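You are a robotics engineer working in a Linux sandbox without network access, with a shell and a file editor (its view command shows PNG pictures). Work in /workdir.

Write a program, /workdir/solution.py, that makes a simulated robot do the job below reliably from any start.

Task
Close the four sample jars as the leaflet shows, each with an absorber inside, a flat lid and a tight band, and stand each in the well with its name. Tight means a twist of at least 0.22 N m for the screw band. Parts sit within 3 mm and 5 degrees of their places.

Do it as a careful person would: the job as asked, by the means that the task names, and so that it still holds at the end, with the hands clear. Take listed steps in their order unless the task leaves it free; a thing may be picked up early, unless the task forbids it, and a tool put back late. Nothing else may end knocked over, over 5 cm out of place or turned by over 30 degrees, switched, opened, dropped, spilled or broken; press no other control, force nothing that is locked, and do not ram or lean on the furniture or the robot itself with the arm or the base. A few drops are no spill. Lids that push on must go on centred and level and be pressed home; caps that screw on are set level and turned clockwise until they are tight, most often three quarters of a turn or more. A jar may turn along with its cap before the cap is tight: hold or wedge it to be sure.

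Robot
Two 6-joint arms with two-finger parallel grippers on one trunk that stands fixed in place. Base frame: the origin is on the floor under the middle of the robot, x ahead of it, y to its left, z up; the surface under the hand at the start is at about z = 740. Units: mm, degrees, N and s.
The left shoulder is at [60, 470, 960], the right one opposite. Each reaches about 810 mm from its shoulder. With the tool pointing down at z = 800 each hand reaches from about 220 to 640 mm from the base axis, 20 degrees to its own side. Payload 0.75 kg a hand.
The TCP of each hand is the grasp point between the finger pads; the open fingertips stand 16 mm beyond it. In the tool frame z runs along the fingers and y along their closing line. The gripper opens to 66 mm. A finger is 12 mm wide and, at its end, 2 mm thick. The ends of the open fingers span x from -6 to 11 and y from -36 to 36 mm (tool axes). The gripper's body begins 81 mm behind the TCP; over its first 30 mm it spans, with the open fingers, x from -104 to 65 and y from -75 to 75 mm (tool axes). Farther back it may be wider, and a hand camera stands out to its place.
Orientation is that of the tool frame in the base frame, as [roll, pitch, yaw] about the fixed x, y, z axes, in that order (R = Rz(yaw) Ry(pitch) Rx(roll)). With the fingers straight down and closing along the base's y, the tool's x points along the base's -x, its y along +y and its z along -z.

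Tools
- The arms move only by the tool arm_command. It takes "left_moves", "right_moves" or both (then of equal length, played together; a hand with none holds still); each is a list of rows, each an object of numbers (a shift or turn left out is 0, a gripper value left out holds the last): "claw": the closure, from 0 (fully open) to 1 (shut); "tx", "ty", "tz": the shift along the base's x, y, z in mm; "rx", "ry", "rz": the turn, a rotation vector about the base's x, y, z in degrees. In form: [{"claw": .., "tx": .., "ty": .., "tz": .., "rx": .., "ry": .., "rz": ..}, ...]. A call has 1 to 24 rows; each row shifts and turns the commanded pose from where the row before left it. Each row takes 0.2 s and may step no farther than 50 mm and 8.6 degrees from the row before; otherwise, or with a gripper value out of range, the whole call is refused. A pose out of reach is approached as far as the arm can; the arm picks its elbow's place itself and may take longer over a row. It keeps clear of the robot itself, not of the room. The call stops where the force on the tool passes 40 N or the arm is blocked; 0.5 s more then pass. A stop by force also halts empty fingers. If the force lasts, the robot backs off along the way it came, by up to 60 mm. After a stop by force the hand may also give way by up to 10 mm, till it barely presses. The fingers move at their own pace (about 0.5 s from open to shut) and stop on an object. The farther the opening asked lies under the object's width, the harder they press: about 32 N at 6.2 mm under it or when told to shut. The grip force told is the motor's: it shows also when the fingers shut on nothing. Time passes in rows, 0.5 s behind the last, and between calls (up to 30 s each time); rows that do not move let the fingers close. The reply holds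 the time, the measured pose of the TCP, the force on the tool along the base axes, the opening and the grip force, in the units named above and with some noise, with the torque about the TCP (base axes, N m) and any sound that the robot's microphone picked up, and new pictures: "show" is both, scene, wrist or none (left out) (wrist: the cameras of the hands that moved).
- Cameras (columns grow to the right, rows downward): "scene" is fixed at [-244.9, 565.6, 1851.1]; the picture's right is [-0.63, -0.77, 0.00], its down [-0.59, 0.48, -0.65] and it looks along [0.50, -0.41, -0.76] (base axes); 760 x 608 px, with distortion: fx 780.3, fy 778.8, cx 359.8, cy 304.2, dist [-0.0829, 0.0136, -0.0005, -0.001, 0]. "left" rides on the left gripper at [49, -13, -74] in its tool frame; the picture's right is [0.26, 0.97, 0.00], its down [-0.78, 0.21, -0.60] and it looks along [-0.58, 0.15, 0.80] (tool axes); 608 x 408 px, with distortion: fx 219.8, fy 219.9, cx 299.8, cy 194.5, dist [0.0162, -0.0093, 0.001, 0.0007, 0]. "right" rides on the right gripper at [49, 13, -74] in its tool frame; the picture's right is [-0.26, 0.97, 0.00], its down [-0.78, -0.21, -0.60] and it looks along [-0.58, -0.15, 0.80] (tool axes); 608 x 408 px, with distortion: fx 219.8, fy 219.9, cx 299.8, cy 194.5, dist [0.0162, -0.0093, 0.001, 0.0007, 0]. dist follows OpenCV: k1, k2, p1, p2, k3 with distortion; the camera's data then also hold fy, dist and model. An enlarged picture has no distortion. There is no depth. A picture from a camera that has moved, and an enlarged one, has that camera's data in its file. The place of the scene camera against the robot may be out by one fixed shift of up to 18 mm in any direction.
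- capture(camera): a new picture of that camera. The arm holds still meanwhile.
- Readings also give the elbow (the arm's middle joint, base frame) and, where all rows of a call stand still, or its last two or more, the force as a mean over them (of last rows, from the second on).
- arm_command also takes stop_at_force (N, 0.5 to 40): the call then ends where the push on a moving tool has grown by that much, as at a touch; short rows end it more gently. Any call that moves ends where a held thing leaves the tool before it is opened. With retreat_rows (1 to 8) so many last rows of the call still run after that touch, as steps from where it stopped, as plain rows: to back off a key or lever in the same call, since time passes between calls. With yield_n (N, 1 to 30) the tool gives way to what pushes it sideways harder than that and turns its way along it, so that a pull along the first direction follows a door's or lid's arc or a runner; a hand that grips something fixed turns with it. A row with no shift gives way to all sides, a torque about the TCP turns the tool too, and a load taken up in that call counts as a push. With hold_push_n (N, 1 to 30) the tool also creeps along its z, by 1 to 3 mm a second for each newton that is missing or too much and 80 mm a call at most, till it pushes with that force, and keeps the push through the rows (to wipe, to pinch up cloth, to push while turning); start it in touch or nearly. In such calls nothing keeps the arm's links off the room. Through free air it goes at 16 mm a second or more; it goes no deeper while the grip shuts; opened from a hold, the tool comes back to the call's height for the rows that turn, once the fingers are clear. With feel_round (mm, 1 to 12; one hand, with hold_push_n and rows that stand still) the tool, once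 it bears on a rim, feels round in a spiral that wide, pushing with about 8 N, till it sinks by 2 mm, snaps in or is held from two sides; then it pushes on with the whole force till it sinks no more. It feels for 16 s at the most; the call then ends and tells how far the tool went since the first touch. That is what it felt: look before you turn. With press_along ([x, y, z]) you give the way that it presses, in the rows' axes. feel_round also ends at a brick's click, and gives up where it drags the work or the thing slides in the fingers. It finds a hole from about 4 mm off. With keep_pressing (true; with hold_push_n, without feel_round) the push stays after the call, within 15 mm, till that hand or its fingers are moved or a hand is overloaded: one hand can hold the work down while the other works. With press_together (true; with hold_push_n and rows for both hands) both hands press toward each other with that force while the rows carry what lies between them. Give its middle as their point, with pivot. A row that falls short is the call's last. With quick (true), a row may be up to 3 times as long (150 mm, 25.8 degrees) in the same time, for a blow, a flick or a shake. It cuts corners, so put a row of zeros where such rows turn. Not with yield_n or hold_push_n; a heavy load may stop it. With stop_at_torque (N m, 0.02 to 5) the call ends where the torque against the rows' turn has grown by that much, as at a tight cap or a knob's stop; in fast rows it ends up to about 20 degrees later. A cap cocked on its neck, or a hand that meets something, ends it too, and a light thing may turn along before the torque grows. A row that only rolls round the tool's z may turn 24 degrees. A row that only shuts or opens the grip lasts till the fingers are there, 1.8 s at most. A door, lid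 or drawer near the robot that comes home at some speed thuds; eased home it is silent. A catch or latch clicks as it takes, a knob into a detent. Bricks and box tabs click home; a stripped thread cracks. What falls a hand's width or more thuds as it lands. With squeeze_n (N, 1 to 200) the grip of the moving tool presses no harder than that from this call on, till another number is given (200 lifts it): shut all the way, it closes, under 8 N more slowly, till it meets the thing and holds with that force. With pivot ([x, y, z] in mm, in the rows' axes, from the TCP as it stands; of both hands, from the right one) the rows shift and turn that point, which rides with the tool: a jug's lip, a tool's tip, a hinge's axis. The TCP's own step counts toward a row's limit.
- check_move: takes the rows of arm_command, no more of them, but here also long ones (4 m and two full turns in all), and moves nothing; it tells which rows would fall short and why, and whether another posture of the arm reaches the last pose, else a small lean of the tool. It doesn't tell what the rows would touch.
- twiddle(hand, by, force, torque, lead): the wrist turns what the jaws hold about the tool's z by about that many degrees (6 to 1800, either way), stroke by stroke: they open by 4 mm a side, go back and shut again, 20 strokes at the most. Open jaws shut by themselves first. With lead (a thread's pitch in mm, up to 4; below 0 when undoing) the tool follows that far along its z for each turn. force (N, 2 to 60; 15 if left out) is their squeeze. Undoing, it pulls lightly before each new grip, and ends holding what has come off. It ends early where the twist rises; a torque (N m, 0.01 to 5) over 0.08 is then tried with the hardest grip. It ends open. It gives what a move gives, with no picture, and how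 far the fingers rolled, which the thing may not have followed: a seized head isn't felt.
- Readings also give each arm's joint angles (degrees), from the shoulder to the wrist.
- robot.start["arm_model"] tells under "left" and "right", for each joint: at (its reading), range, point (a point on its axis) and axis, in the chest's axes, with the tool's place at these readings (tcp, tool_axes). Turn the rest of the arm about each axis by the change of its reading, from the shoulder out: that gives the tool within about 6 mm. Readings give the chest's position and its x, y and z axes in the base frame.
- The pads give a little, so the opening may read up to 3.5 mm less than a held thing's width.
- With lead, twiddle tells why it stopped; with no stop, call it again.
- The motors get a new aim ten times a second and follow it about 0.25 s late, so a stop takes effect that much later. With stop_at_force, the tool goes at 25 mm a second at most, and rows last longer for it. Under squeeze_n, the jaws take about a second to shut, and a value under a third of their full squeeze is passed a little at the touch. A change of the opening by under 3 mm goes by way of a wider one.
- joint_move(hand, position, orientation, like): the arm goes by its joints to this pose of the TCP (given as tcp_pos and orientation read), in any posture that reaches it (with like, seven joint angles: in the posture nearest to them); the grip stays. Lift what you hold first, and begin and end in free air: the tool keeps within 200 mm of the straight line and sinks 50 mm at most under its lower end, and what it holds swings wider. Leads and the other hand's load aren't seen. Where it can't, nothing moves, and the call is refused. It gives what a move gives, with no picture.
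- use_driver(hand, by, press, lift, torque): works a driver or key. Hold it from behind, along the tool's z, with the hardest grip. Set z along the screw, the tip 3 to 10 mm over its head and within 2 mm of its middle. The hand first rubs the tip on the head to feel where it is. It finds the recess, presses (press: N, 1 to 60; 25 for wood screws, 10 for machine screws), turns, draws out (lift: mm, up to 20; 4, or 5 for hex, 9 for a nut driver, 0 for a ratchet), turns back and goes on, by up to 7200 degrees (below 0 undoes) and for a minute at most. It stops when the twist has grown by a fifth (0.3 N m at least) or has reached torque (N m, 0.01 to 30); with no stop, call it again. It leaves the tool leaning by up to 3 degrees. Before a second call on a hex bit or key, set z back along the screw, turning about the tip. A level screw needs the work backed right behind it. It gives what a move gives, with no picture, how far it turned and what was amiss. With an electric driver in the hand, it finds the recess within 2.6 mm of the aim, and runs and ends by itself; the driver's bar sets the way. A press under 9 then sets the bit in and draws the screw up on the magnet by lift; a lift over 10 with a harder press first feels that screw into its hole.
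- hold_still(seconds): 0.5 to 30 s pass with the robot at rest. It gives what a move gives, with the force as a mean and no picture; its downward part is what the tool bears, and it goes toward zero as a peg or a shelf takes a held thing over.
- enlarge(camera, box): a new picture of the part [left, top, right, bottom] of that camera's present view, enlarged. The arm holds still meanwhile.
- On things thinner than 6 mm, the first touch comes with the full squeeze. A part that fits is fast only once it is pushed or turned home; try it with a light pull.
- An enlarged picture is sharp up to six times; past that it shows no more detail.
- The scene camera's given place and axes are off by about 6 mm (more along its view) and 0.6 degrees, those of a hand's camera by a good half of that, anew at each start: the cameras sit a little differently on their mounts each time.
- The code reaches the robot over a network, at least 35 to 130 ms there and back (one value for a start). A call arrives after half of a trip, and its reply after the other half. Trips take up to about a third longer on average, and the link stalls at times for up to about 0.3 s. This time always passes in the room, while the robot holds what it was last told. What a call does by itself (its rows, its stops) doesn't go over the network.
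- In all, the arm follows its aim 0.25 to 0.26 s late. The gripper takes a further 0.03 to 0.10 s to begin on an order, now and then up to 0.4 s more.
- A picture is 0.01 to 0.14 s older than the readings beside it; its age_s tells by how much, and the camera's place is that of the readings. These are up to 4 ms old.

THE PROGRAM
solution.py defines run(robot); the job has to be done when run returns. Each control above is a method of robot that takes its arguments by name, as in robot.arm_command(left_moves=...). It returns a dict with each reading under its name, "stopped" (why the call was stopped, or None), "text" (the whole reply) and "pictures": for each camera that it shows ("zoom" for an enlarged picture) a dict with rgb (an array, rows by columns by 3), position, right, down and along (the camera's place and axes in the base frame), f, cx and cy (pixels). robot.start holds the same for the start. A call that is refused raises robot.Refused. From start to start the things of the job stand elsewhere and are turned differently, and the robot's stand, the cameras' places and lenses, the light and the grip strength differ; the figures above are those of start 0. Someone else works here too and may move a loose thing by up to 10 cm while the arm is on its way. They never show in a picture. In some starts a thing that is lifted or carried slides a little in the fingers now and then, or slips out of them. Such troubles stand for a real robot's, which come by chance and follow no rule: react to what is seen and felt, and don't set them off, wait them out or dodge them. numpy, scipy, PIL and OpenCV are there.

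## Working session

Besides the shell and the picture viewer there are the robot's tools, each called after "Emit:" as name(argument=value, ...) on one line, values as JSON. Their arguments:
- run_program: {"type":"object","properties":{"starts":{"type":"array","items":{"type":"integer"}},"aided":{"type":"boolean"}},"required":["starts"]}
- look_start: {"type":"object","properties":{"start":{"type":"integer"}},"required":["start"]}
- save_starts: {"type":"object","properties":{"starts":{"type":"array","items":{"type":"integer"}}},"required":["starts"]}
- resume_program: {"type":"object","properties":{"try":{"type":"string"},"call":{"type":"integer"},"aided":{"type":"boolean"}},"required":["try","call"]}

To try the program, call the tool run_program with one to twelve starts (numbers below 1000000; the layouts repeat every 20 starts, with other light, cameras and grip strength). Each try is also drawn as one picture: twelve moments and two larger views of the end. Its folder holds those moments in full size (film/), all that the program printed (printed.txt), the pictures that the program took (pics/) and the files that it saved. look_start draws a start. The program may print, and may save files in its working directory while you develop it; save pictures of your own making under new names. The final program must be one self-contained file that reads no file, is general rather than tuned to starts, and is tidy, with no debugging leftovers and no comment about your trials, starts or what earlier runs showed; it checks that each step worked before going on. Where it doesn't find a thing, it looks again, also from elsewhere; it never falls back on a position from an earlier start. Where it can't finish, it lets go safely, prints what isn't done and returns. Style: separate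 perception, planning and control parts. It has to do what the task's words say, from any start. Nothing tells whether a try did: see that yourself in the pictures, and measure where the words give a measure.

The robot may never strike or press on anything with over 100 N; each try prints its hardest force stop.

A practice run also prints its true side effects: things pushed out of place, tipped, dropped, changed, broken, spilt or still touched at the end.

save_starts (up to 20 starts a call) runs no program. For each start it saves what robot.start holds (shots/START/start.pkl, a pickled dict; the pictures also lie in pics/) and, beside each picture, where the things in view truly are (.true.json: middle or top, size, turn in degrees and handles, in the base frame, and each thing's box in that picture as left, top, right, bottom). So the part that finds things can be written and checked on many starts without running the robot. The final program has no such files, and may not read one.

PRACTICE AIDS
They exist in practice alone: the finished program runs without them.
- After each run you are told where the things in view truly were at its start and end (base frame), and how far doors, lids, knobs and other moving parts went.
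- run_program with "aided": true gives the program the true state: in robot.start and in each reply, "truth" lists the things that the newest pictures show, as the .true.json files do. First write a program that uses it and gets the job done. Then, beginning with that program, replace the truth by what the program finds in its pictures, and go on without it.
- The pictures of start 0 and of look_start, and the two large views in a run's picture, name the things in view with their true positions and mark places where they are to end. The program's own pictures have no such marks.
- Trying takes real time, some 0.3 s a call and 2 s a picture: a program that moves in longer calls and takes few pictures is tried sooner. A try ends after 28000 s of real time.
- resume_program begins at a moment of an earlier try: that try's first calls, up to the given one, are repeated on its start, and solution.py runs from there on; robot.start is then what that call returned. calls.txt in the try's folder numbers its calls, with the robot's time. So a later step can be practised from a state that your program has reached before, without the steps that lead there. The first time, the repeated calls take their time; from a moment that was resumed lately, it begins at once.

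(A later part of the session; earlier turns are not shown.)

View /workdir/runs/045_start218/film.png

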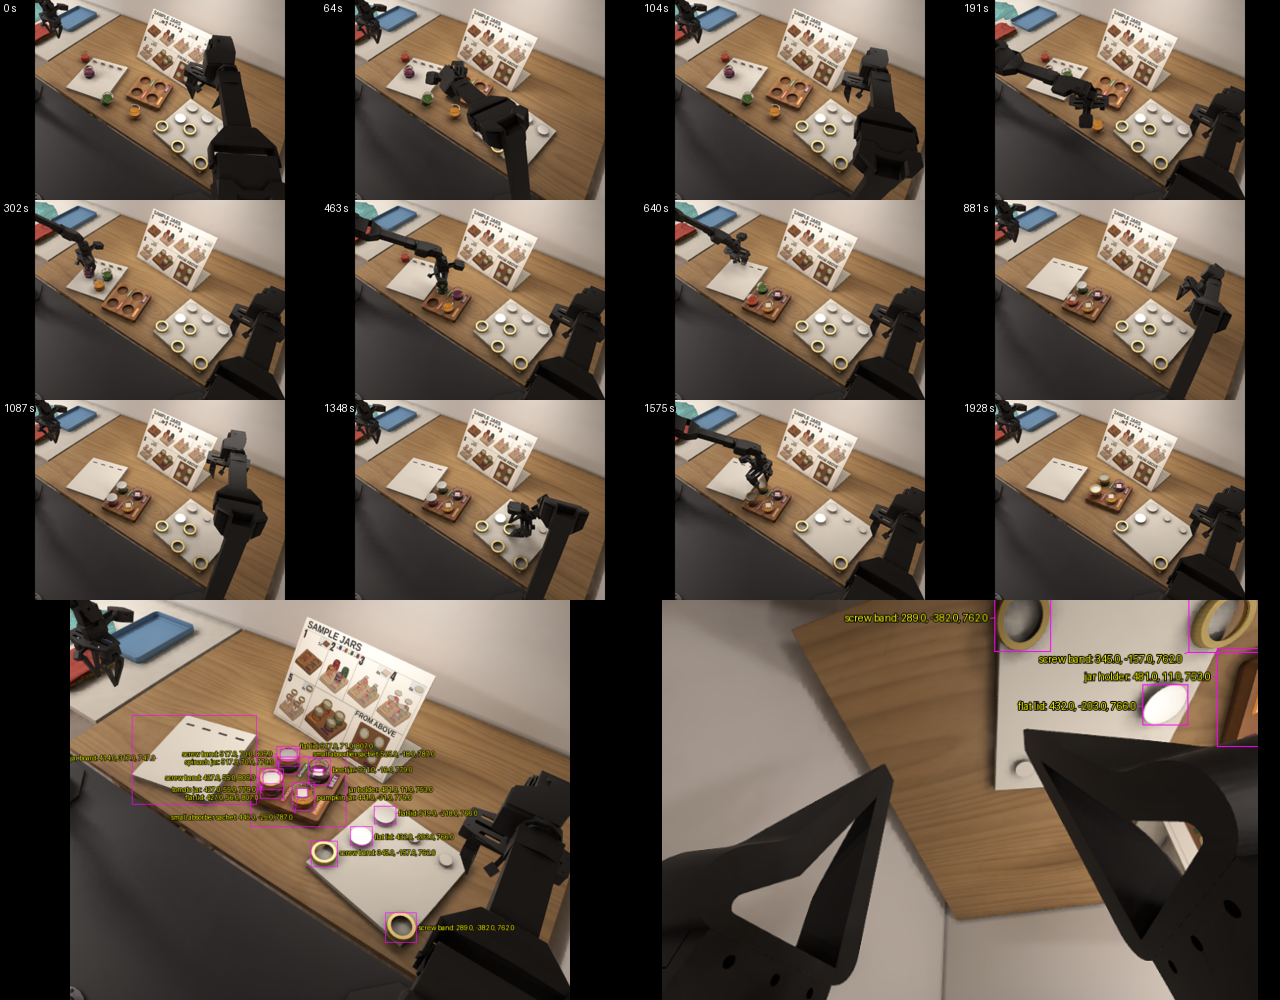

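```bash
cd /workdir && cat src/g_job.py
```

```text
RELEASE = {"jar": 0.0, "sachet": 40.0, "lid": 5.5, "band": 9.5}  # how far over its seat each kind is let go
SNUG, TIGHT = 0.15, 0.27  # N m: the twist at which a band is down on its lid, and the twist that it is given
THREAD = 3.6  # a band that has sunk farther than this is at the end of its thread
PATIENCE = 4200.0  # s; no step is begun after this time


class Missing(Setback):
    """A thing was looked for everywhere in vain."""


class Job:
    """The leaflet's steps, each with its check."""

    def __init__(self, robot):
        self.scout = Scout(robot)
        self.brought = {name: set() for name in WELLS}  # the kinds that were taken to each well
        self.squared = set()  # the wells whose lids were centred on their jars
        self.unturned = {}  # the height of each band before it was turned
        self.home = None  # where the holder stood before it was drawn near

    def attempt(self, step, *arguments, tries=4):
        """Run a step until it goes through; tells whether it did."""
        for retry in range(tries):
            self.scout.retry = retry
            try:
                step(*arguments)
                return True
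            except (Setback, np.linalg.LinAlgError) as setback:
                print(f"Setback: {setback}.")
                self.recover()
                if isinstance(setback, Missing):
                    break
        return False

    def recover(self):
        """Get the working hand empty and into free air."""
        arm = self.scout.arms[self.scout.active or "left"]
        for _ in range(3):
            try:
                if arm.held and arm.width > GRIPS[arm.held.kind].widths[0]:
                    arm.rise(30.0)
                    self.put_aside(arm)
                else:
                    lost, arm.held, place = arm.held, None, np.r_[arm.pose[:2, 3], BOARD_Z]
                    if arm.force[2] > 15:
                        arm.rise(10.0)
                    arm.grip(arm.opening)
                    arm.rise(40.0)
                    if lost:
                        self.scout.take_in(self.scout.look(arm, place, distance=320.0), 150.0)
                return
            except Setback as setback:
                print(f"Setback: {setback}.")

    # ---- picking up and putting down

    def grasp(self, hand, thing, goal, steep=False):
        """The cost and the tool pose of this hand's best grasp of a thing that is to go to goal."""
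        return plan_grasp(self.scout.bodies[hand], self.scout.relief([thing.position, goal]), thing, goal, steep)

    def easiest(self, hands, things, goal):
        """The hand and the thing that make the easiest way to goal; the first hand unless that is hard for it."""
        options = []
        for hand in hands:
            if cheapest(options)[0] > 25:
                shoulder = self.scout.arms[hand].chain.shoulder
                options += [(min(self.grasp(hand, thing, goal)[0], 30 + thing.apart(shoulder) / 100)
                             + 20 * max(0, 0.85 - thing.quality), (hand, thing)) for thing in things]
        return cheapest(options)[1]

    def choose(self, kind, name, goal):
        """An arm, and a loose thing of this kind, seen by it from close by, that it can take to goal."""
        scout = self.scout
        hands = sorted(HANDS, key=lambda hand: hand != HAND_FOR[kind])
        for search in (None, (hands[:1], (0, 0)), (hands, (-35, 30)), (hands, (30, -35))):
            if search:
                scout.survey(*search)
            in_vain = []
            for _ in range(7):
                things = [thing for thing in scout.known(kind, name) if all(thing.apart(at) > 20 for at in in_vain)]
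                if not things:
                    break
                hand, thing = self.easiest(hands, things, goal)
                arm = scout.use(hand)
                seen = scout.inspect(arm, thing)
                if seen and self.grasp(hand, seen, goal)[0] > 25:
                    scout.verify_around(arm, seen)
                if seen and np.isfinite(self.grasp(hand, seen, goal)[0]):
                    return arm, seen
                if not (seen and self.shift_aside(arm, seen)):
                    in_vain.append(thing.position)
        raise Missing(f"no {kind} is to be had")

    def shift_aside(self, arm, thing, barred=None):
        """Take a loose thing to a free spot in easy reach; tells whether there is a way to."""
        spot = plan_parking(arm.body, self.scout.relief([thing.position]), thing, barred)[1]
        if spot is None or thing.kind == "sachet" or not np.isfinite(self.grasp(arm.hand, thing, spot, True)[0]):
            return False
        self.pick(arm, thing, spot, steep=True)
        self.put_aside(arm, spot)
        return True

    def pick(self, arm, thing, goal, lift=25.0, steep=False):
        scout, grip = self.scout, GRIPS[thing.kind]
        T = need(self.grasp(arm.hand, thing, goal, steep), f"no way to grasp the {thing.kind}")
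        arm.travel(shifted(T, hover_height(thing) * thing.axis), scout.relief())
        if abs(arm.width - grip.opening) > 3:
            arm.grip(grip.opening)
        seen = refit(arm.look(thing.position, 45.0), thing, (3, 3, 1.5), 0.3 if thing.tilt < 4 else 2.0)
        if seen is None:
            raise Setback(f"the {thing.kind} is no longer where it was")
        T = shifted(T, seen.position - thing.position)
        if thing.kind == "band":
            arm.straddle(T, seen.position[2], seen.axis)
        else:
            arm.come_round(T, 1.0, grip.tall, 3 * thing.axis)
        if not grip.widths[0] < arm.grip(0.0, squeeze_n=grip.squeeze) < grip.widths[1]:
            raise Setback(f"the fingers missed the {thing.kind}")
        arm.held = seen.at(inv(arm.pose) @ seen.pose)
        arm.held.pose[1, 3] = 0.0
        arm.rise(lift)
        scout.forget(thing)

    def check_hold(self, arm, must_see=True):
        """Make sure that the thing is still held, and see how it now lies in the fingers."""
        held = arm.held
        side_on = held.kind == "jar" and angle_between(held.axis, arm.body.mount[:3, 3] - held.position) > 60
        if held.kind != "sachet" and (must_see or not side_on) and arm.width > GRIPS[held.kind].widths[0]:
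            held = find_held(arm.look(apply(arm.pose, held.position - 8 * held.axis), 50.0), arm.pose, held)
        if (held is None and must_see) or arm.width < GRIPS[arm.held.kind].widths[0]:
            raise Setback(f"the {arm.held.kind} is not in the fingers as it should be")
        arm.held = held or arm.held

    def bring_over(self, arm, goal, height, must_see=True):
        """Carry the held thing to height above goal and hold it level; gives the tool pose for letting go at goal."""
        T = None
        for _ in range(3):
            if T is not None and np.isfinite(strain(arm.body, shifted(T, height * UP))):
                arm.slide(shifted(T, height * UP))
            else:
                T = need(plan_release(arm.body, self.scout.relief([goal]), arm.held, goal),
                         f"no way to put the {arm.held.kind} down")
                arm.travel(shifted(T, height * UP), self.scout.relief())
            self.check_hold(arm, must_see)
            T = levelled(T, arm.held, goal)
            tilt = angle_between((arm.pose @ carried_frame(arm.held))[:3, 2], UP)
            if tilt < 2.5 and np.isfinite(strain(arm.body, T)):
                break
        return T

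    def let_go(self, arm):
        width, arm.held = min(OPEN, arm.width + 9), None
        arm.grip(width)
        arm.rise(35.0)

    def put_aside(self, arm, spot=None):
        if spot is None:
            spot = need(plan_parking(arm.body, self.scout.relief(), arm.held.at(arm.pose)), "no free spot")
        thing = arm.held.at(pose(spot))
        arm.approach(self.bring_over(arm, spot + UP, 20.0, must_see=False), within=3.0, tall=1.0)
        self.let_go(arm)
        self.scout.note(thing, True)

    # ---- the holder

    def clear_way(self, place):
        scout = self.scout
        for _ in range(8):
            things = in_the_way(scout.table, scout.holder, place, scout.loose)
            if not things:
                return
            arm = scout.use(scout.nearest_hand(things[0]))
            seen = scout.inspect(arm, things[0])
            if seen and in_the_way(scout.table, scout.holder, place, [seen]):
                if not self.shift_aside(arm, seen, corridor(scout.table, scout.holder, place, 20.0)):
                    break
        raise Setback("the holder's way is not clear")

    def fetch_holder(self):
        """Draw the holder to where both hands can work at all its wells."""
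        scout = self.scout
        scout.look_at_holder(scout.use("left"))
        place = plan_working_place(scout.bodies, scout.table, scout.holder, scout.loose)
        if place is scout.holder:
            return
        for _ in range(4):
            self.clear_way(place)
            arm = scout.use("left")
            view = scout.look(arm, (place + scout.holder)[:3, 3] / 2 - (40, 0, 0), distance=320.0)
            scout.refit_holder(view, 30.0)
            scout.take_in(view, 220.0)
            if not in_the_way(scout.table, scout.holder, place, scout.loose):
                break
        scout.look_at_holder(arm)
        shift = (place - scout.holder)[:3, 3]
        T = need(plan_drag(arm.body, scout.relief(holder=False), scout.holder, shift), "no way to grasp the holder")
        arm.grip(52.0)
        arm.travel(shifted(T, 25 * UP), scout.relief())
        before = scout.holder
        if not scout.glance(arm) or norm((scout.holder - before)[:2, 3]) > 6:
            scout.look_at_holder(arm)
            if norm((scout.holder - before)[:2, 3]) > 6:
                raise Setback("the holder is no longer where it was")
            arm.travel(shifted(T, 25 * UP), scout.relief())
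        arm.come_round(T, 2.0, 1.5)
        if not 27 < arm.grip(0.0, squeeze_n=200) < 37:
            raise Setback("the fingers missed the holder")
        self.home = scout.holder if self.home is None else self.home
        end = shifted(T, shift)
        arm.slide(end, step=6.0, learn=False)
        lag = (end - arm.pose)[:3, 3] * [1, 1, 0]
        if norm(lag) > 8:
            arm.slide(shifted(end, unit(lag) * min(norm(lag), 25.0)), step=4.0, learn=False)
        scout.holder = shifted(scout.holder, (arm.pose - T)[:3, 3] * [1, 1, 0])
        arm.grip(50.0)
        arm.rise(35.0)
        scout.look_at_holder(arm)
        if reach_cost(scout.bodies, scout.holder) > reach_cost(scout.bodies, place) + 2.5:
            raise Setback("the holder is not yet in reach")

    def return_holder(self):
        scout = self.scout
        for _ in range(6):
            scout.look_at_holder(scout.use("left"))
            if self.home is None or norm((scout.holder - self.home)[:2, 3]) < 26 + 4 * scout.retry:
                return
            relief = scout.relief()
            plans = {hand: plan_push(scout.bodies[hand], relief, scout.holder, self.home) for hand in HANDS}
            arm = scout.use("right" if plans["right"][0] + 2 < plans["left"][0] else "left")
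            start, end = need(plans[arm.hand], "no way to push the holder")
            arm.grip(OPEN)
            arm.travel(start, relief)
            arm.slide(end, step=5.0, learn=False)
            way = (end - start)[:3, 3]
            arm.slide(shifted(end, -8 * unit(way)), learn=False)
            arm.rise(30.0)
            scout.set_holder(shifted(scout.holder, way - 10 * unit(way)))
        raise Setback("the holder is not back in its place")

    # ---- the leaflet's steps

    def topmost(self, arm, name, kinds):
        """What tops a well, among those of these kinds that were taken there."""
        kinds = [kind for kind in kinds if kind in self.brought[name]]
        return self.scout.examine(arm, name, kinds) if kinds else None

    def release_point(self, name, kind):
        return self.scout.seat(name, kind) + RELEASE[kind] * UP

    def stand_jar(self, name):
        scout, arm = self.scout, self.scout.use("left")
        jar = self.topmost(arm, name, ["jar"])
        if scout.sits_well(name, jar, "jar"):
            return
        scout.stacks[name].clear()
        if jar is None:
            arm, jar = self.choose("jar", name, scout.seat(name, "jar"))
        self.pick(arm, jar, scout.seat(name, "jar"))
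        T = self.bring_over(arm, scout.seat(name, "jar"), 32.0)
        arm.slide(shifted(T, 25 * UP), step=3.0)
        self.brought[name].add("jar")
        self.insert(arm, name)
        scout.stacks[name]["jar"] = arm.held.at(pose(scout.seat(name, "jar")))
        self.let_go(arm)
        if not scout.sits_well(name, scout.examine(arm, name, ["jar"]), "jar"):
            raise Setback(f"the {name} jar does not stand in its well")

    def insert(self, arm, name):
        """Let the held jar down into its well from just above it."""
        scout = self.scout
        for _ in range(4):
            self.check_hold(arm)
            fit = scout.glance(arm)
            mouth = well(fit.pose if fit else scout.holder, name)
            foot, top = apply(arm.held.pose, [0, 0, -arm.held.below]), arm.pose
            if not arm.sink(foot, mouth - 4 * UP):
                arm.feel_round(3.0)
            depth = mouth[2] - apply(arm.pose, foot)[2]
            if depth > 3:
                if arm.aim_known:
                    arm.slide(shifted(arm.pose, (depth - 16.5) * UP), step=2.0, learn=False)
                if mouth[2] - apply(arm.pose, foot)[2] > 12:
                    return
            arm.rise(max(depth, 0) + 12.0)
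            arm.slide(levelled(top, arm.held, mouth + (arm.held.below + 7) * UP), step=4.0)
        raise Setback(f"the {name} jar does not go into its well")

    def has_sachet(self, name):
        scout = self.scout
        return "sachet" in self.brought[name] and covered_filling(scout.look_in(scout.use("left"), name, -8),
                                                                  scout.stacks[name]["jar"]) > 150

    def add_sachet(self, name):
        if self.has_sachet(name):
            return
        goal = self.release_point(name, "sachet")
        arm, sachet = self.choose("sachet", None, goal)
        self.pick(arm, sachet, goal)
        self.bring_over(arm, goal, 25.0)
        self.scout.glance(arm)
        now = self.release_point(name, "sachet")
        goal = now if norm((now - goal)[:2]) > 2 else (now + goal) / 2
        arm.approach(levelled(arm.pose, arm.held, goal), carried_frame(arm.held)[:3, 3], 0.8, 1.5)
        self.brought[name].add("sachet")
        self.let_go(arm)
        if not self.has_sachet(name):
            raise Setback(f"no sachet lies in the {name} jar")

    def lay_on(self, arm, thing, name):
        """Take up a lid or band and lay it on a jar."""
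        scout, kind, under = self.scout, thing.kind, UNDER[thing.kind]
        self.pick(arm, thing, self.release_point(name, kind), 30.0)
        if not scout.sits_well(name, scout.examine(arm, name, [under]), under, 6.5):
            raise Setback(f"the {name} jar is not ready for its {kind}")
        goal = self.release_point(name, kind)
        self.bring_over(arm, goal, 16.0)
        if kind == "band":
            lid = scout.stacks[name]["lid"]
            lid = fit_thing(arm.past_load(arm.look(lid.position, 50.0)), lid, 2.5, (3, 3, 2), 0.2)
            if lid.quality > 0.6:
                goal[:2] += 0.7 * (lid.position - goal)[:2]
        self.drop_on(arm, name, goal)

    def drop_on(self, arm, name, goal):
        """Let the held lid or band go at goal, or so much higher that the fingers touch nothing."""
        T, foot = levelled(arm.pose, arm.held, goal), apply(arm.held.pose, [0, 0, -arm.held.below])
        jutting = apply(T, foot)[2] - apply(T, hand_points(arm.width))[:, 2].min()
        arm.place(shifted(T, max(jutting, 0.0) * UP), foot)
        self.brought[name].add(arm.held.kind)
        if arm.held.kind == "lid":
            self.squared.discard(name)
        self.let_go(arm)

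    def lay_anew(self, arm, name, kind):
        """Lift off a lid or band that is caught, and lay it on again."""
        thing, goal = self.scout.stacks[name].pop(kind), self.release_point(name, kind)
        if kind == "band" and thing.tilt > 13:
            self.lay_on(arm, thing, name)
        else:  # the jar may come along, so the fingers rise too little to take it from its well
            self.pick(arm, thing, goal, 8.0)
            self.drop_on(arm, name, goal)

    def nudge(self, arm, name, thing, firm):
        """Centre a lid or band that lies on its jar between the upright fingers; tells whether there is room to."""
        scout = self.scout
        T, way = plan_nudge(arm.body, thing, scout.seat(name, thing.kind))
        if T is None:
            return False
        arm.grip(OPEN)
        arm.travel(shifted(T, (thing.top + 24 - T[2, 3]) * UP), scout.relief())
        seen = refit(arm.look(thing.position, 45.0), thing, (3, 3, 2), 1.0)
        if seen is None:
            raise Setback(f"the {thing.kind} is no longer on the {name} jar")
        error = seen.position - thing.position
        centre = np.r_[(scout.seat(name, thing.kind) + error)[:2], T[2, 3]]
        if thing.kind == "band":  # its low side is brought up to the lid, so that its high side drops over the edge
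            arm.straddle(shifted(T, error), seen.top)
            arm.trim(np.zeros(3), centre + (0.0 if firm else 1.5) * way, 0.5)
            if firm:  # it is wedged: the flat pads force it level, and a turn back frees its thread
                arm.grip(0.0, squeeze_n=200)
                arm.screw(-48.0, -6.0, 5.0, SNUG)
            else:
                arm.grip(60.5, squeeze_n=10)
            arm.grip(OPEN)
        else:  # the fingers close on it and on the jar's neck, from two sides in turn
            arm.come_round(shifted(T, error), 1.5, 1.5)
            across = T[:3, :3] @ rot_z(90 if arm.q[5] > 0 else -90)
            for R in (None, across):
                if R is not None:
                    arm.slide(pose(centre, R), learn=False)
                arm.trim(np.zeros(3), centre, 0.5, 4)
                arm.grip(0.0, squeeze_n=10)
                arm.grip(OPEN)
            self.squared.add(name)
        arm.rise(30.0)
        return True

    def is_set(self, name, top):
        """Whether what tops a well is ready to be built on. A lid's slight tilt is hard to tell by sight."""
        if top.kind == "lid":
            centred = top.apart(self.scout.seat(name, "lid")) < 2.3
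            return name in self.squared and self.scout.sits_well(name, top, "lid", 5.2 if centred else 2.8)
        return self.scout.sits_well(name, top, top.kind)

    def cover(self, name, kinds, hand):
        """Build up a jar to the first of these kinds. Only the left hand can stand upright there to straighten it."""
        scout, arm, nudges = self.scout, self.scout.use(hand), 0
        if hand == "left" and arm.chain.span(upright_over(arm.body, scout.seat(name, "band"), 0)) > 603:
            raise Setback(f"the {name} jar is out of reach")
        for _ in range(10):
            top = self.topmost(arm, name, kinds)
            if top is None:
                raise Setback(f"the {name} jar is not ready for its {kinds[0]}")
            if top.kind == "lid" and name in self.squared and not self.is_set(name, top):
                top = scout.examine(arm, name, ["lid"], (60, -60)) or top  # from one side, shade can feign a tilt
            if top.kind == kinds[0] and (hand == "right" or self.is_set(name, top)):
                return
            if self.is_set(name, top):
                kind = kinds[kinds.index(top.kind) - 1]
                arm, thing = self.choose(kind, None, self.release_point(name, kind))
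                self.lay_on(arm, thing, name)
            elif arm.hand == "right":
                arm = scout.use("left")
            elif top.kind == "jar":
                self.stand_jar(name)
            elif nudges < (3 - scout.retry if top.kind == "band" else 1) and self.nudge(arm, name, top, nudges > 0):
                nudges += 1
            else:
                nudges = 0
                self.lay_anew(arm, name, top.kind)
        raise Setback(f"the {kinds[0]} does not sit level on the {name} jar")

    def add_lid(self, name):
        self.cover(name, ["lid", "jar"], "right")

    def square_lid(self, name):
        self.cover(name, ["lid", "jar"], "left")

    def add_band(self, name):
        self.cover(name, ["band", "lid", "jar"], "right")

    def tighten(self, name):
        """Turn the band clockwise, stroke by stroke, until it holds against the twist and goes down no farther.

        The hand bears down meanwhile, so that the jar is held on the well's floor and does not turn along."""
        self.cover(name, ["band", "lid", "jar"], "left")
        scout, arm = self.scout, self.scout.use("left")
        band, down, met, proof, push = scout.stacks[name]["band"], 0.0, False, 0, 18.0
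        arm.grip(OPEN)
        for _ in range(10):
            arm.travel(upright_over(arm.body, band.position + 29 * UP, 135), scout.relief())
            band = refit(arm.look(band.position, 45.0), band, (3, 3, 3), 1.0)
            if not scout.sits_well(name, band, "band"):
                raise Setback(f"no band sits level on the {name} jar")
            scout.stacks[name]["band"] = band
            before, down = down, self.unturned.setdefault(name, band.position[2]) - band.position[2]
            proof *= down - before < 0.35
            if proof >= (2 if down > THREAD else 3):
                return
            arm.straddle(upright_over(arm.body, band.position + 6.5 * UP, 135), band.top)
            if not 56.3 < arm.grip(0.0, squeeze_n=200) < 60.5:
                raise Setback("the fingers missed the band")
            if down > (2.4 if met else THREAD):
                height, met = arm.pose[2, 3], arm.screw(72.0, 4.0, push, TIGHT)
                slid = height - arm.pose[2, 3] > 20  # too hard a push slides the fingers; too light, the jar turns
                push = float(np.clip(push + (-3 if slid else 0 if met else 2), 12, 24))
                proof += met * (2 if band.apart(arm.pose[:3, 3]) < 5 else 1)  # off the middle, the twist is less sure
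            else:
                met = arm.screw(280.0, 8.0, 11.0, TIGHT if met else SNUG)
            arm.grip(OPEN)
            arm.rise(40.0)
        raise Setback(f"the band on the {name} jar is not tight")

    def work(self):
        """Do the job; gives what is left undone."""
        scout = self.scout
        if not (self.attempt(scout.calibrate, tries=2) and self.attempt(scout.survey, tries=2)):
            return ["everything: the holder was not found"]
        self.attempt(self.fetch_holder, tries=7)
        undone = {}
        for step, hand, words in ((self.stand_jar, "left", "is not in its well"),
                                  (self.add_sachet, "left", "has no absorber"),
                                  (self.add_lid, "right", "has no lid"),
                                  (self.square_lid, "left", "has no level lid"),
                                  (self.add_band, "right", "has no band"),
                                  (self.tighten, "left", "is not tight")):
            shoulder = scout.arms[hand].chain.shoulder
            self.attempt(lambda: scout.look_at_holder(scout.use(hand)))
            for name in sorted(WELLS, key=lambda name: -norm(well(scout.holder, name) - shoulder)):
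                if name not in undone and not (scout.clock < PATIENCE and self.attempt(step, name)):
                    undone[name] = f"the {name} jar {words}"
        if not self.attempt(self.return_holder):
            undone["holder"] = "the holder is not back in its place"
        return list(undone.values())


def run(robot):
    job = Job(robot)
    undone = job.work()
    for hand in HANDS:
        job.attempt(job.scout.rest, hand)
    print("Not done: " + "; ".join(undone) + "." if undone else "All four jars are closed and stand in their wells.")
```

```bash
cd /workdir && ls runs/045_start218/pics/*.png | sed 's/.*\///' | sort -n | tr '\n' ' '; echo; sed -n '520,790p' runs/045_start218/calls.txt | awk '{printf "%s %s %s | ", $1,$2,$4}'
```

```text
000_left.png 000_right.png 000_scene.png 003_zoom.png 007_zoom.png 009_left.png 012_left.png 014_left.png 017_left.png 019_left.png 022_left.png 024_left.png 028_right.png 031_right.png 033_right.png 036_right.png 040_right.png 043_right.png 047_left.png 049_left.png 052_left.png 054_left.png 057_left.png 060_right.png 063_right.png 065_right.png 068_right.png 072_left.png 075_zoom.png 078_zoom.png 089_zoom.png 100_zoom.png 103_zoom.png 108_left.png 110_zoom.png 114_zoom.png 117_zoom.png 120_left.png 122_zoom.png 126_zoom.png 135_zoom.png 145_left.png 147_left.png 152_left.png 167_left.png 169_left.png 171_zoom.png 175_zoom.png 185_zoom.png 187_zoom.png 188_left.png 213_zoom.png 214_left.png 216_zoom.png 220_zoom.png 229_zoom.png 232_zoom.png 233_left.png 257_zoom.png 258_left.png 260_zoom.png 264_zoom.png 273_zoom.png 275_zoom.png 276_left.png 303_zoom.png 304_left.png 306_zoom.png 309_zoom.png 319_zoom.png 321_zoom.png 322_left.png 347_zoom.png 348_left.png 350_left.png 353_zoom.png 357_zoom.png 369_left.png 377_zoom.png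 379_zoom.png 383_zoom.png 395_left.png 402_zoom.png 404_zoom.png 408_zoom.png 420_left.png 427_zoom.png 430_zoom.png 434_zoom.png 449_left.png 459_zoom.png 462_right.png 464_zoom.png 465_right.png 467_zoom.png 472_zoom.png 483_zoom.png 484_right.png 487_zoom.png 503_zoom.png 504_right.png 506_right.png 508_zoom.png 509_right.png 511_zoom.png 512_right.png 514_zoom.png 515_right.png 517_zoom.png 521_zoom.png 527_zoom.png 528_right.png 530_zoom.png 533_zoom.png 538_zoom.png 539_right.png 541_zoom.png 545_zoom.png 550_zoom.png 551_right.png 555_zoom.png 560_zoom.png 571_zoom.png 572_right.png 575_zoom.png 591_zoom.png 592_right.png 594_zoom.png 595_right.png 597_right.png 599_right.png 601_right.png 603_right.png 605_right.png 607_right.png 609_right.png 612_right.png 615_left.png 617_left.png 619_left.png 621_left.png 623_left.png 626_right.png 628_right.png 630_right.png 633_right.png 636_left.png 638_left.png 640_left.png 642_left.png 644_left.png 649_zoom.png 650_right.png 652_right.png 654_right.png 657_right.png 659_right.png 661_right.png 663_right.png 665_right.png 667_right.png 670_left.png 672_left.png 674_left.png 676_left.png 678_left.png 682_right.png 684_right.png 686_right.png 688_right.png 691_left.png 693_left.png 695_left.png 697_left.png 699_left.png 703_left.png 705_zoom.png 706_left.png 711_zoom.png 727_zoom.png 728_left.png 730_zoom.png 731_left.png 735_zoom.png 755_zoom.png 756_left.png 759_right.png 761_zoom.png 762_right.png 764_zoom.png 766_zoom.png 768_zoom.png 773_zoom.png 796_zoom.png 797_right.png 800_zoom.png 801_zoom.png 809_zoom.png 810_right.png 812_zoom.png 813_right.png 815_zoom.png 817_zoom.png 820_zoom.png 843_zoom.png 844_right.png 847_zoom.png 848_zoom.png 863_zoom.png 864_right.png 867_left.png 869_zoom.png 870_left.png 874_zoom.png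 901_zoom.png 926_zoom.png 949_zoom.png 969_zoom.png 972_zoom.png 973_left.png 977_zoom.png 997_zoom.png 1018_zoom.png 1041_zoom.png 1073_zoom.png 1076_left.png 1085_left.png 1094_left.png 1103_left.png 
520 913.0 arm_command | 521 913.2 enlarge | 522 913.3 capture | 523 915.2 arm_command | 524 916.9 arm_command | 525 917.0 enlarge | 526 919.5 arm_command | 527 920.3 arm_command | 528 921.5 arm_command | 529 923.0 arm_command | 530 924.8 arm_command | 531 926.3 arm_command | 532 928.3 arm_command | 533 929.8 arm_command | 534 932.1 arm_command | 535 935.0 arm_command | 536 936.6 arm_command | 537 937.7 arm_command | 538 939.9 arm_command | 539 941.9 arm_command | 540 942.0 enlarge | 541 942.1 capture | 542 945.0 arm_command | 543 945.1 enlarge | 544 945.2 capture | 545 949.0 arm_command | 546 949.2 capture | 547 952.3 arm_command | 548 952.4 capture | 549 955.1 arm_command | 550 955.3 capture | 551 957.6 arm_command | 552 957.8 capture | 553 969.0 arm_command | 554 969.1 capture | 555 972.2 arm_command | 556 972.4 capture | 557 975.1 arm_command | 558 975.2 capture | 559 978.2 arm_command | 560 978.3 capture | 561 980.6 arm_command | 562 984.1 arm_command | 563 984.2 capture | 564 987.4 arm_command | 565 987.5 capture | 566 990.5 arm_command | 567 990.6 capture | 568 993.1 arm_command | 569 993.3 capture | 570 995.6 arm_command | 571 995.8 capture | 572 1019.3 arm_command | 573 1021.7 arm_command | 574 1021.8 capture | 575 1024.9 arm_command | 576 1025.0 capture | 577 1027.8 arm_command | 578 1027.9 capture | 579 1030.2 arm_command | 580 1030.4 capture | 581 1032.7 arm_command | 582 1036.2 arm_command | 583 1036.3 capture | 584 1039.2 arm_command | 585 1039.4 capture | 586 1042.3 arm_command | 587 1042.5 capture | 588 1044.6 arm_command | 589 1044.8 capture | 590 1047.1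 arm_command | 591 1047.2 capture | 592 1068.2 arm_command | 593 1070.6 arm_command | 594 1072.7 arm_command | 595 1077.0 arm_command | 596 1077.1 enlarge | 597 1077.3 capture | 598 1080.8 arm_command | 599 1080.9 capture | 600 1084.1 arm_command | 601 1084.2 capture | 602 1087.0 arm_command | 603 1087.1 capture | 604 1089.4 arm_command | 605 1089.6 capture | 606 1100.2 arm_command | 607 1100.4 capture | 608 1103.5 arm_command | 609 1103.6 capture | 610 1106.4 arm_command | 611 1106.5 capture | 612 1109.5 arm_command | 613 1109.7 capture | 614 1112.0 arm_command | 615 1115.5 arm_command | 616 1115.6 capture | 617 1118.7 arm_command | 618 1118.9 capture | 619 1121.8 arm_command | 620 1121.9 capture | 621 1124.7 arm_command | 622 1124.8 capture | 623 1127.2 arm_command | 624 1127.3 capture | 625 1151.7 arm_command | 626 1154.1 arm_command | 627 1154.2 capture | 628 1157.4 arm_command | 629 1157.5 capture | 630 1160.2 arm_command | 631 1160.4 capture | 632 1162.7 arm_command | 633 1162.8 capture | 634 1165.1 arm_command | 635 1168.7 arm_command | 636 1168.8 capture | 637 1171.7 arm_command | 638 1171.8 capture | 639 1174.8 arm_command | 640 1174.9 capture | 641 1177.3 arm_command | 642 1177.5 capture | 643 1179.8 arm_command | 644 1179.9 capture | 645 1201.8 arm_command | 646 1204.2 arm_command | 647 1207.6 arm_command | 648 1207.7 capture | 649 1209.7 arm_command | 650 1209.9 enlarge | 651 1210.0 capture | 652 1211.1 arm_command | 653 1215.0 arm_command | 654 1216.6 arm_command | 655 1216.8 enlarge | 656 1218.6 arm_command | 657 1219.5 arm_command | 658 1221.8 arm_command | 659 1223.6 arm_command | 660 1225.4 arm_command | 661 1226.7 arm_command | 662 1231.5 arm_command | 663 1234.2 arm_command | 664 1236.0 arm_command | 665 1236.8 arm_command | 666 1238.9 arm_command | 667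 1239.9 arm_command | 668 1242.0 arm_command | 669 1243.5 arm_command | 670 1245.2 arm_command | 671 1245.3 enlarge | 672 1245.4 capture | 673 1247.4 arm_command | 674 1247.5 enlarge | 675 1247.7 capture | 676 1248.7 arm_command | 677 1252.6 arm_command | 678 1254.2 arm_command | 679 1254.4 enlarge | 680 1256.3 arm_command | 681 1257.1 arm_command | 682 1259.2 arm_command | 683 1261.1 arm_command | 684 1262.7 arm_command | 685 1263.8 arm_command | 686 1264.8 arm_command | 687 1266.6 arm_command | 688 1267.7 arm_command | 689 1272.8 arm_command | 690 1274.4 arm_command | 691 1275.8 arm_command | 692 1277.5 arm_command | 693 1279.3 arm_command | 694 1280.4 arm_command | 695 1282.4 arm_command | 696 1284.0 arm_command | 697 1285.6 arm_command | 698 1285.7 enlarge | 699 1285.9 capture | 700 1289.4 arm_command | 701 1293.7 arm_command | 702 1293.8 capture | 703 1296.5 arm_command | 704 1296.7 enlarge | 705 1296.8 capture | 706 1301.6 arm_command | 707 1301.7 enlarge | 708 1305.6 arm_command | 709 1305.7 enlarge | 710 1310.4 arm_command | 711 1310.6 enlarge | 712 1316.0 arm_command | 713 1319.7 arm_command | 714 1321.7 arm_command | 715 1323.2 arm_command | 716 1323.3 enlarge | 717 1325.0 arm_command | 718 1325.8 arm_command | 719 1327.7 arm_command | 720 1330.7 arm_command | 721 1332.4 arm_command | 722 1336.4 arm_command | 723 1337.5 arm_command | 724 1338.7 arm_command | 725 1340.3 arm_command | 726 1342.0 arm_command | 727 1343.6 arm_command | 728 1345.9 arm_command | 729 1347.5 arm_command | 730 1348.6 arm_command | 731 1349.8 arm_command | 732 1352.5 arm_command | 733 1354.0 arm_command | 734 1356.1 arm_command | 735 1357.9 arm_command | 736 1361.0 arm_command | 737 1364.0 arm_command | 738 1364.2 enlarge | 739 1364.3 capture | 740 1366.9 arm_command | 741 1368.4 arm_command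 | 742 1368.5 enlarge | 743 1368.7 enlarge | 744 1371.0 arm_command | 745 1372.0 arm_command | 746 1373.5 arm_command | 747 1374.7 arm_command | 748 1375.7 arm_command | 749 1378.0 arm_command | 750 1379.9 arm_command | 751 1380.0 enlarge | 752 1380.2 capture | 753 1382.5 arm_command | 754 1382.6 enlarge | 755 1382.7 capture | 756 1388.1 arm_command | 757 1388.3 enlarge | 758 1392.2 arm_command | 759 1392.3 enlarge | 760 1396.3 arm_command | 761 1398.4 arm_command | 762 1398.5 enlarge | 763 1400.2 arm_command | 764 1401.0 arm_command | 765 1405.7 arm_command | 766 1408.9 arm_command | 767 1410.4 arm_command | 768 1412.0 arm_command | 769 1413.0 arm_command | 770 1414.5 arm_command | 771 1415.9 arm_command | 772 1417.6 arm_command | 773 1419.0 arm_command | 774 1420.5 arm_command | 775 1421.9 arm_command | 776 1425.0 arm_command | 777 1426.4 arm_command | 778 1427.6 arm_command | 779 1428.7 arm_command | 780 1430.2 arm_command | 781 1432.3 arm_command | 782 1434.2 arm_command | 783 1438.7 arm_command | 784 1438.8 enlarge | 785 1438.9 capture | 786 1441.4 arm_command | 787 1442.8 arm_command | 788 1442.9 enlarge | 789 1443.1 enlarge | 790 1445.0 arm_command | 
```

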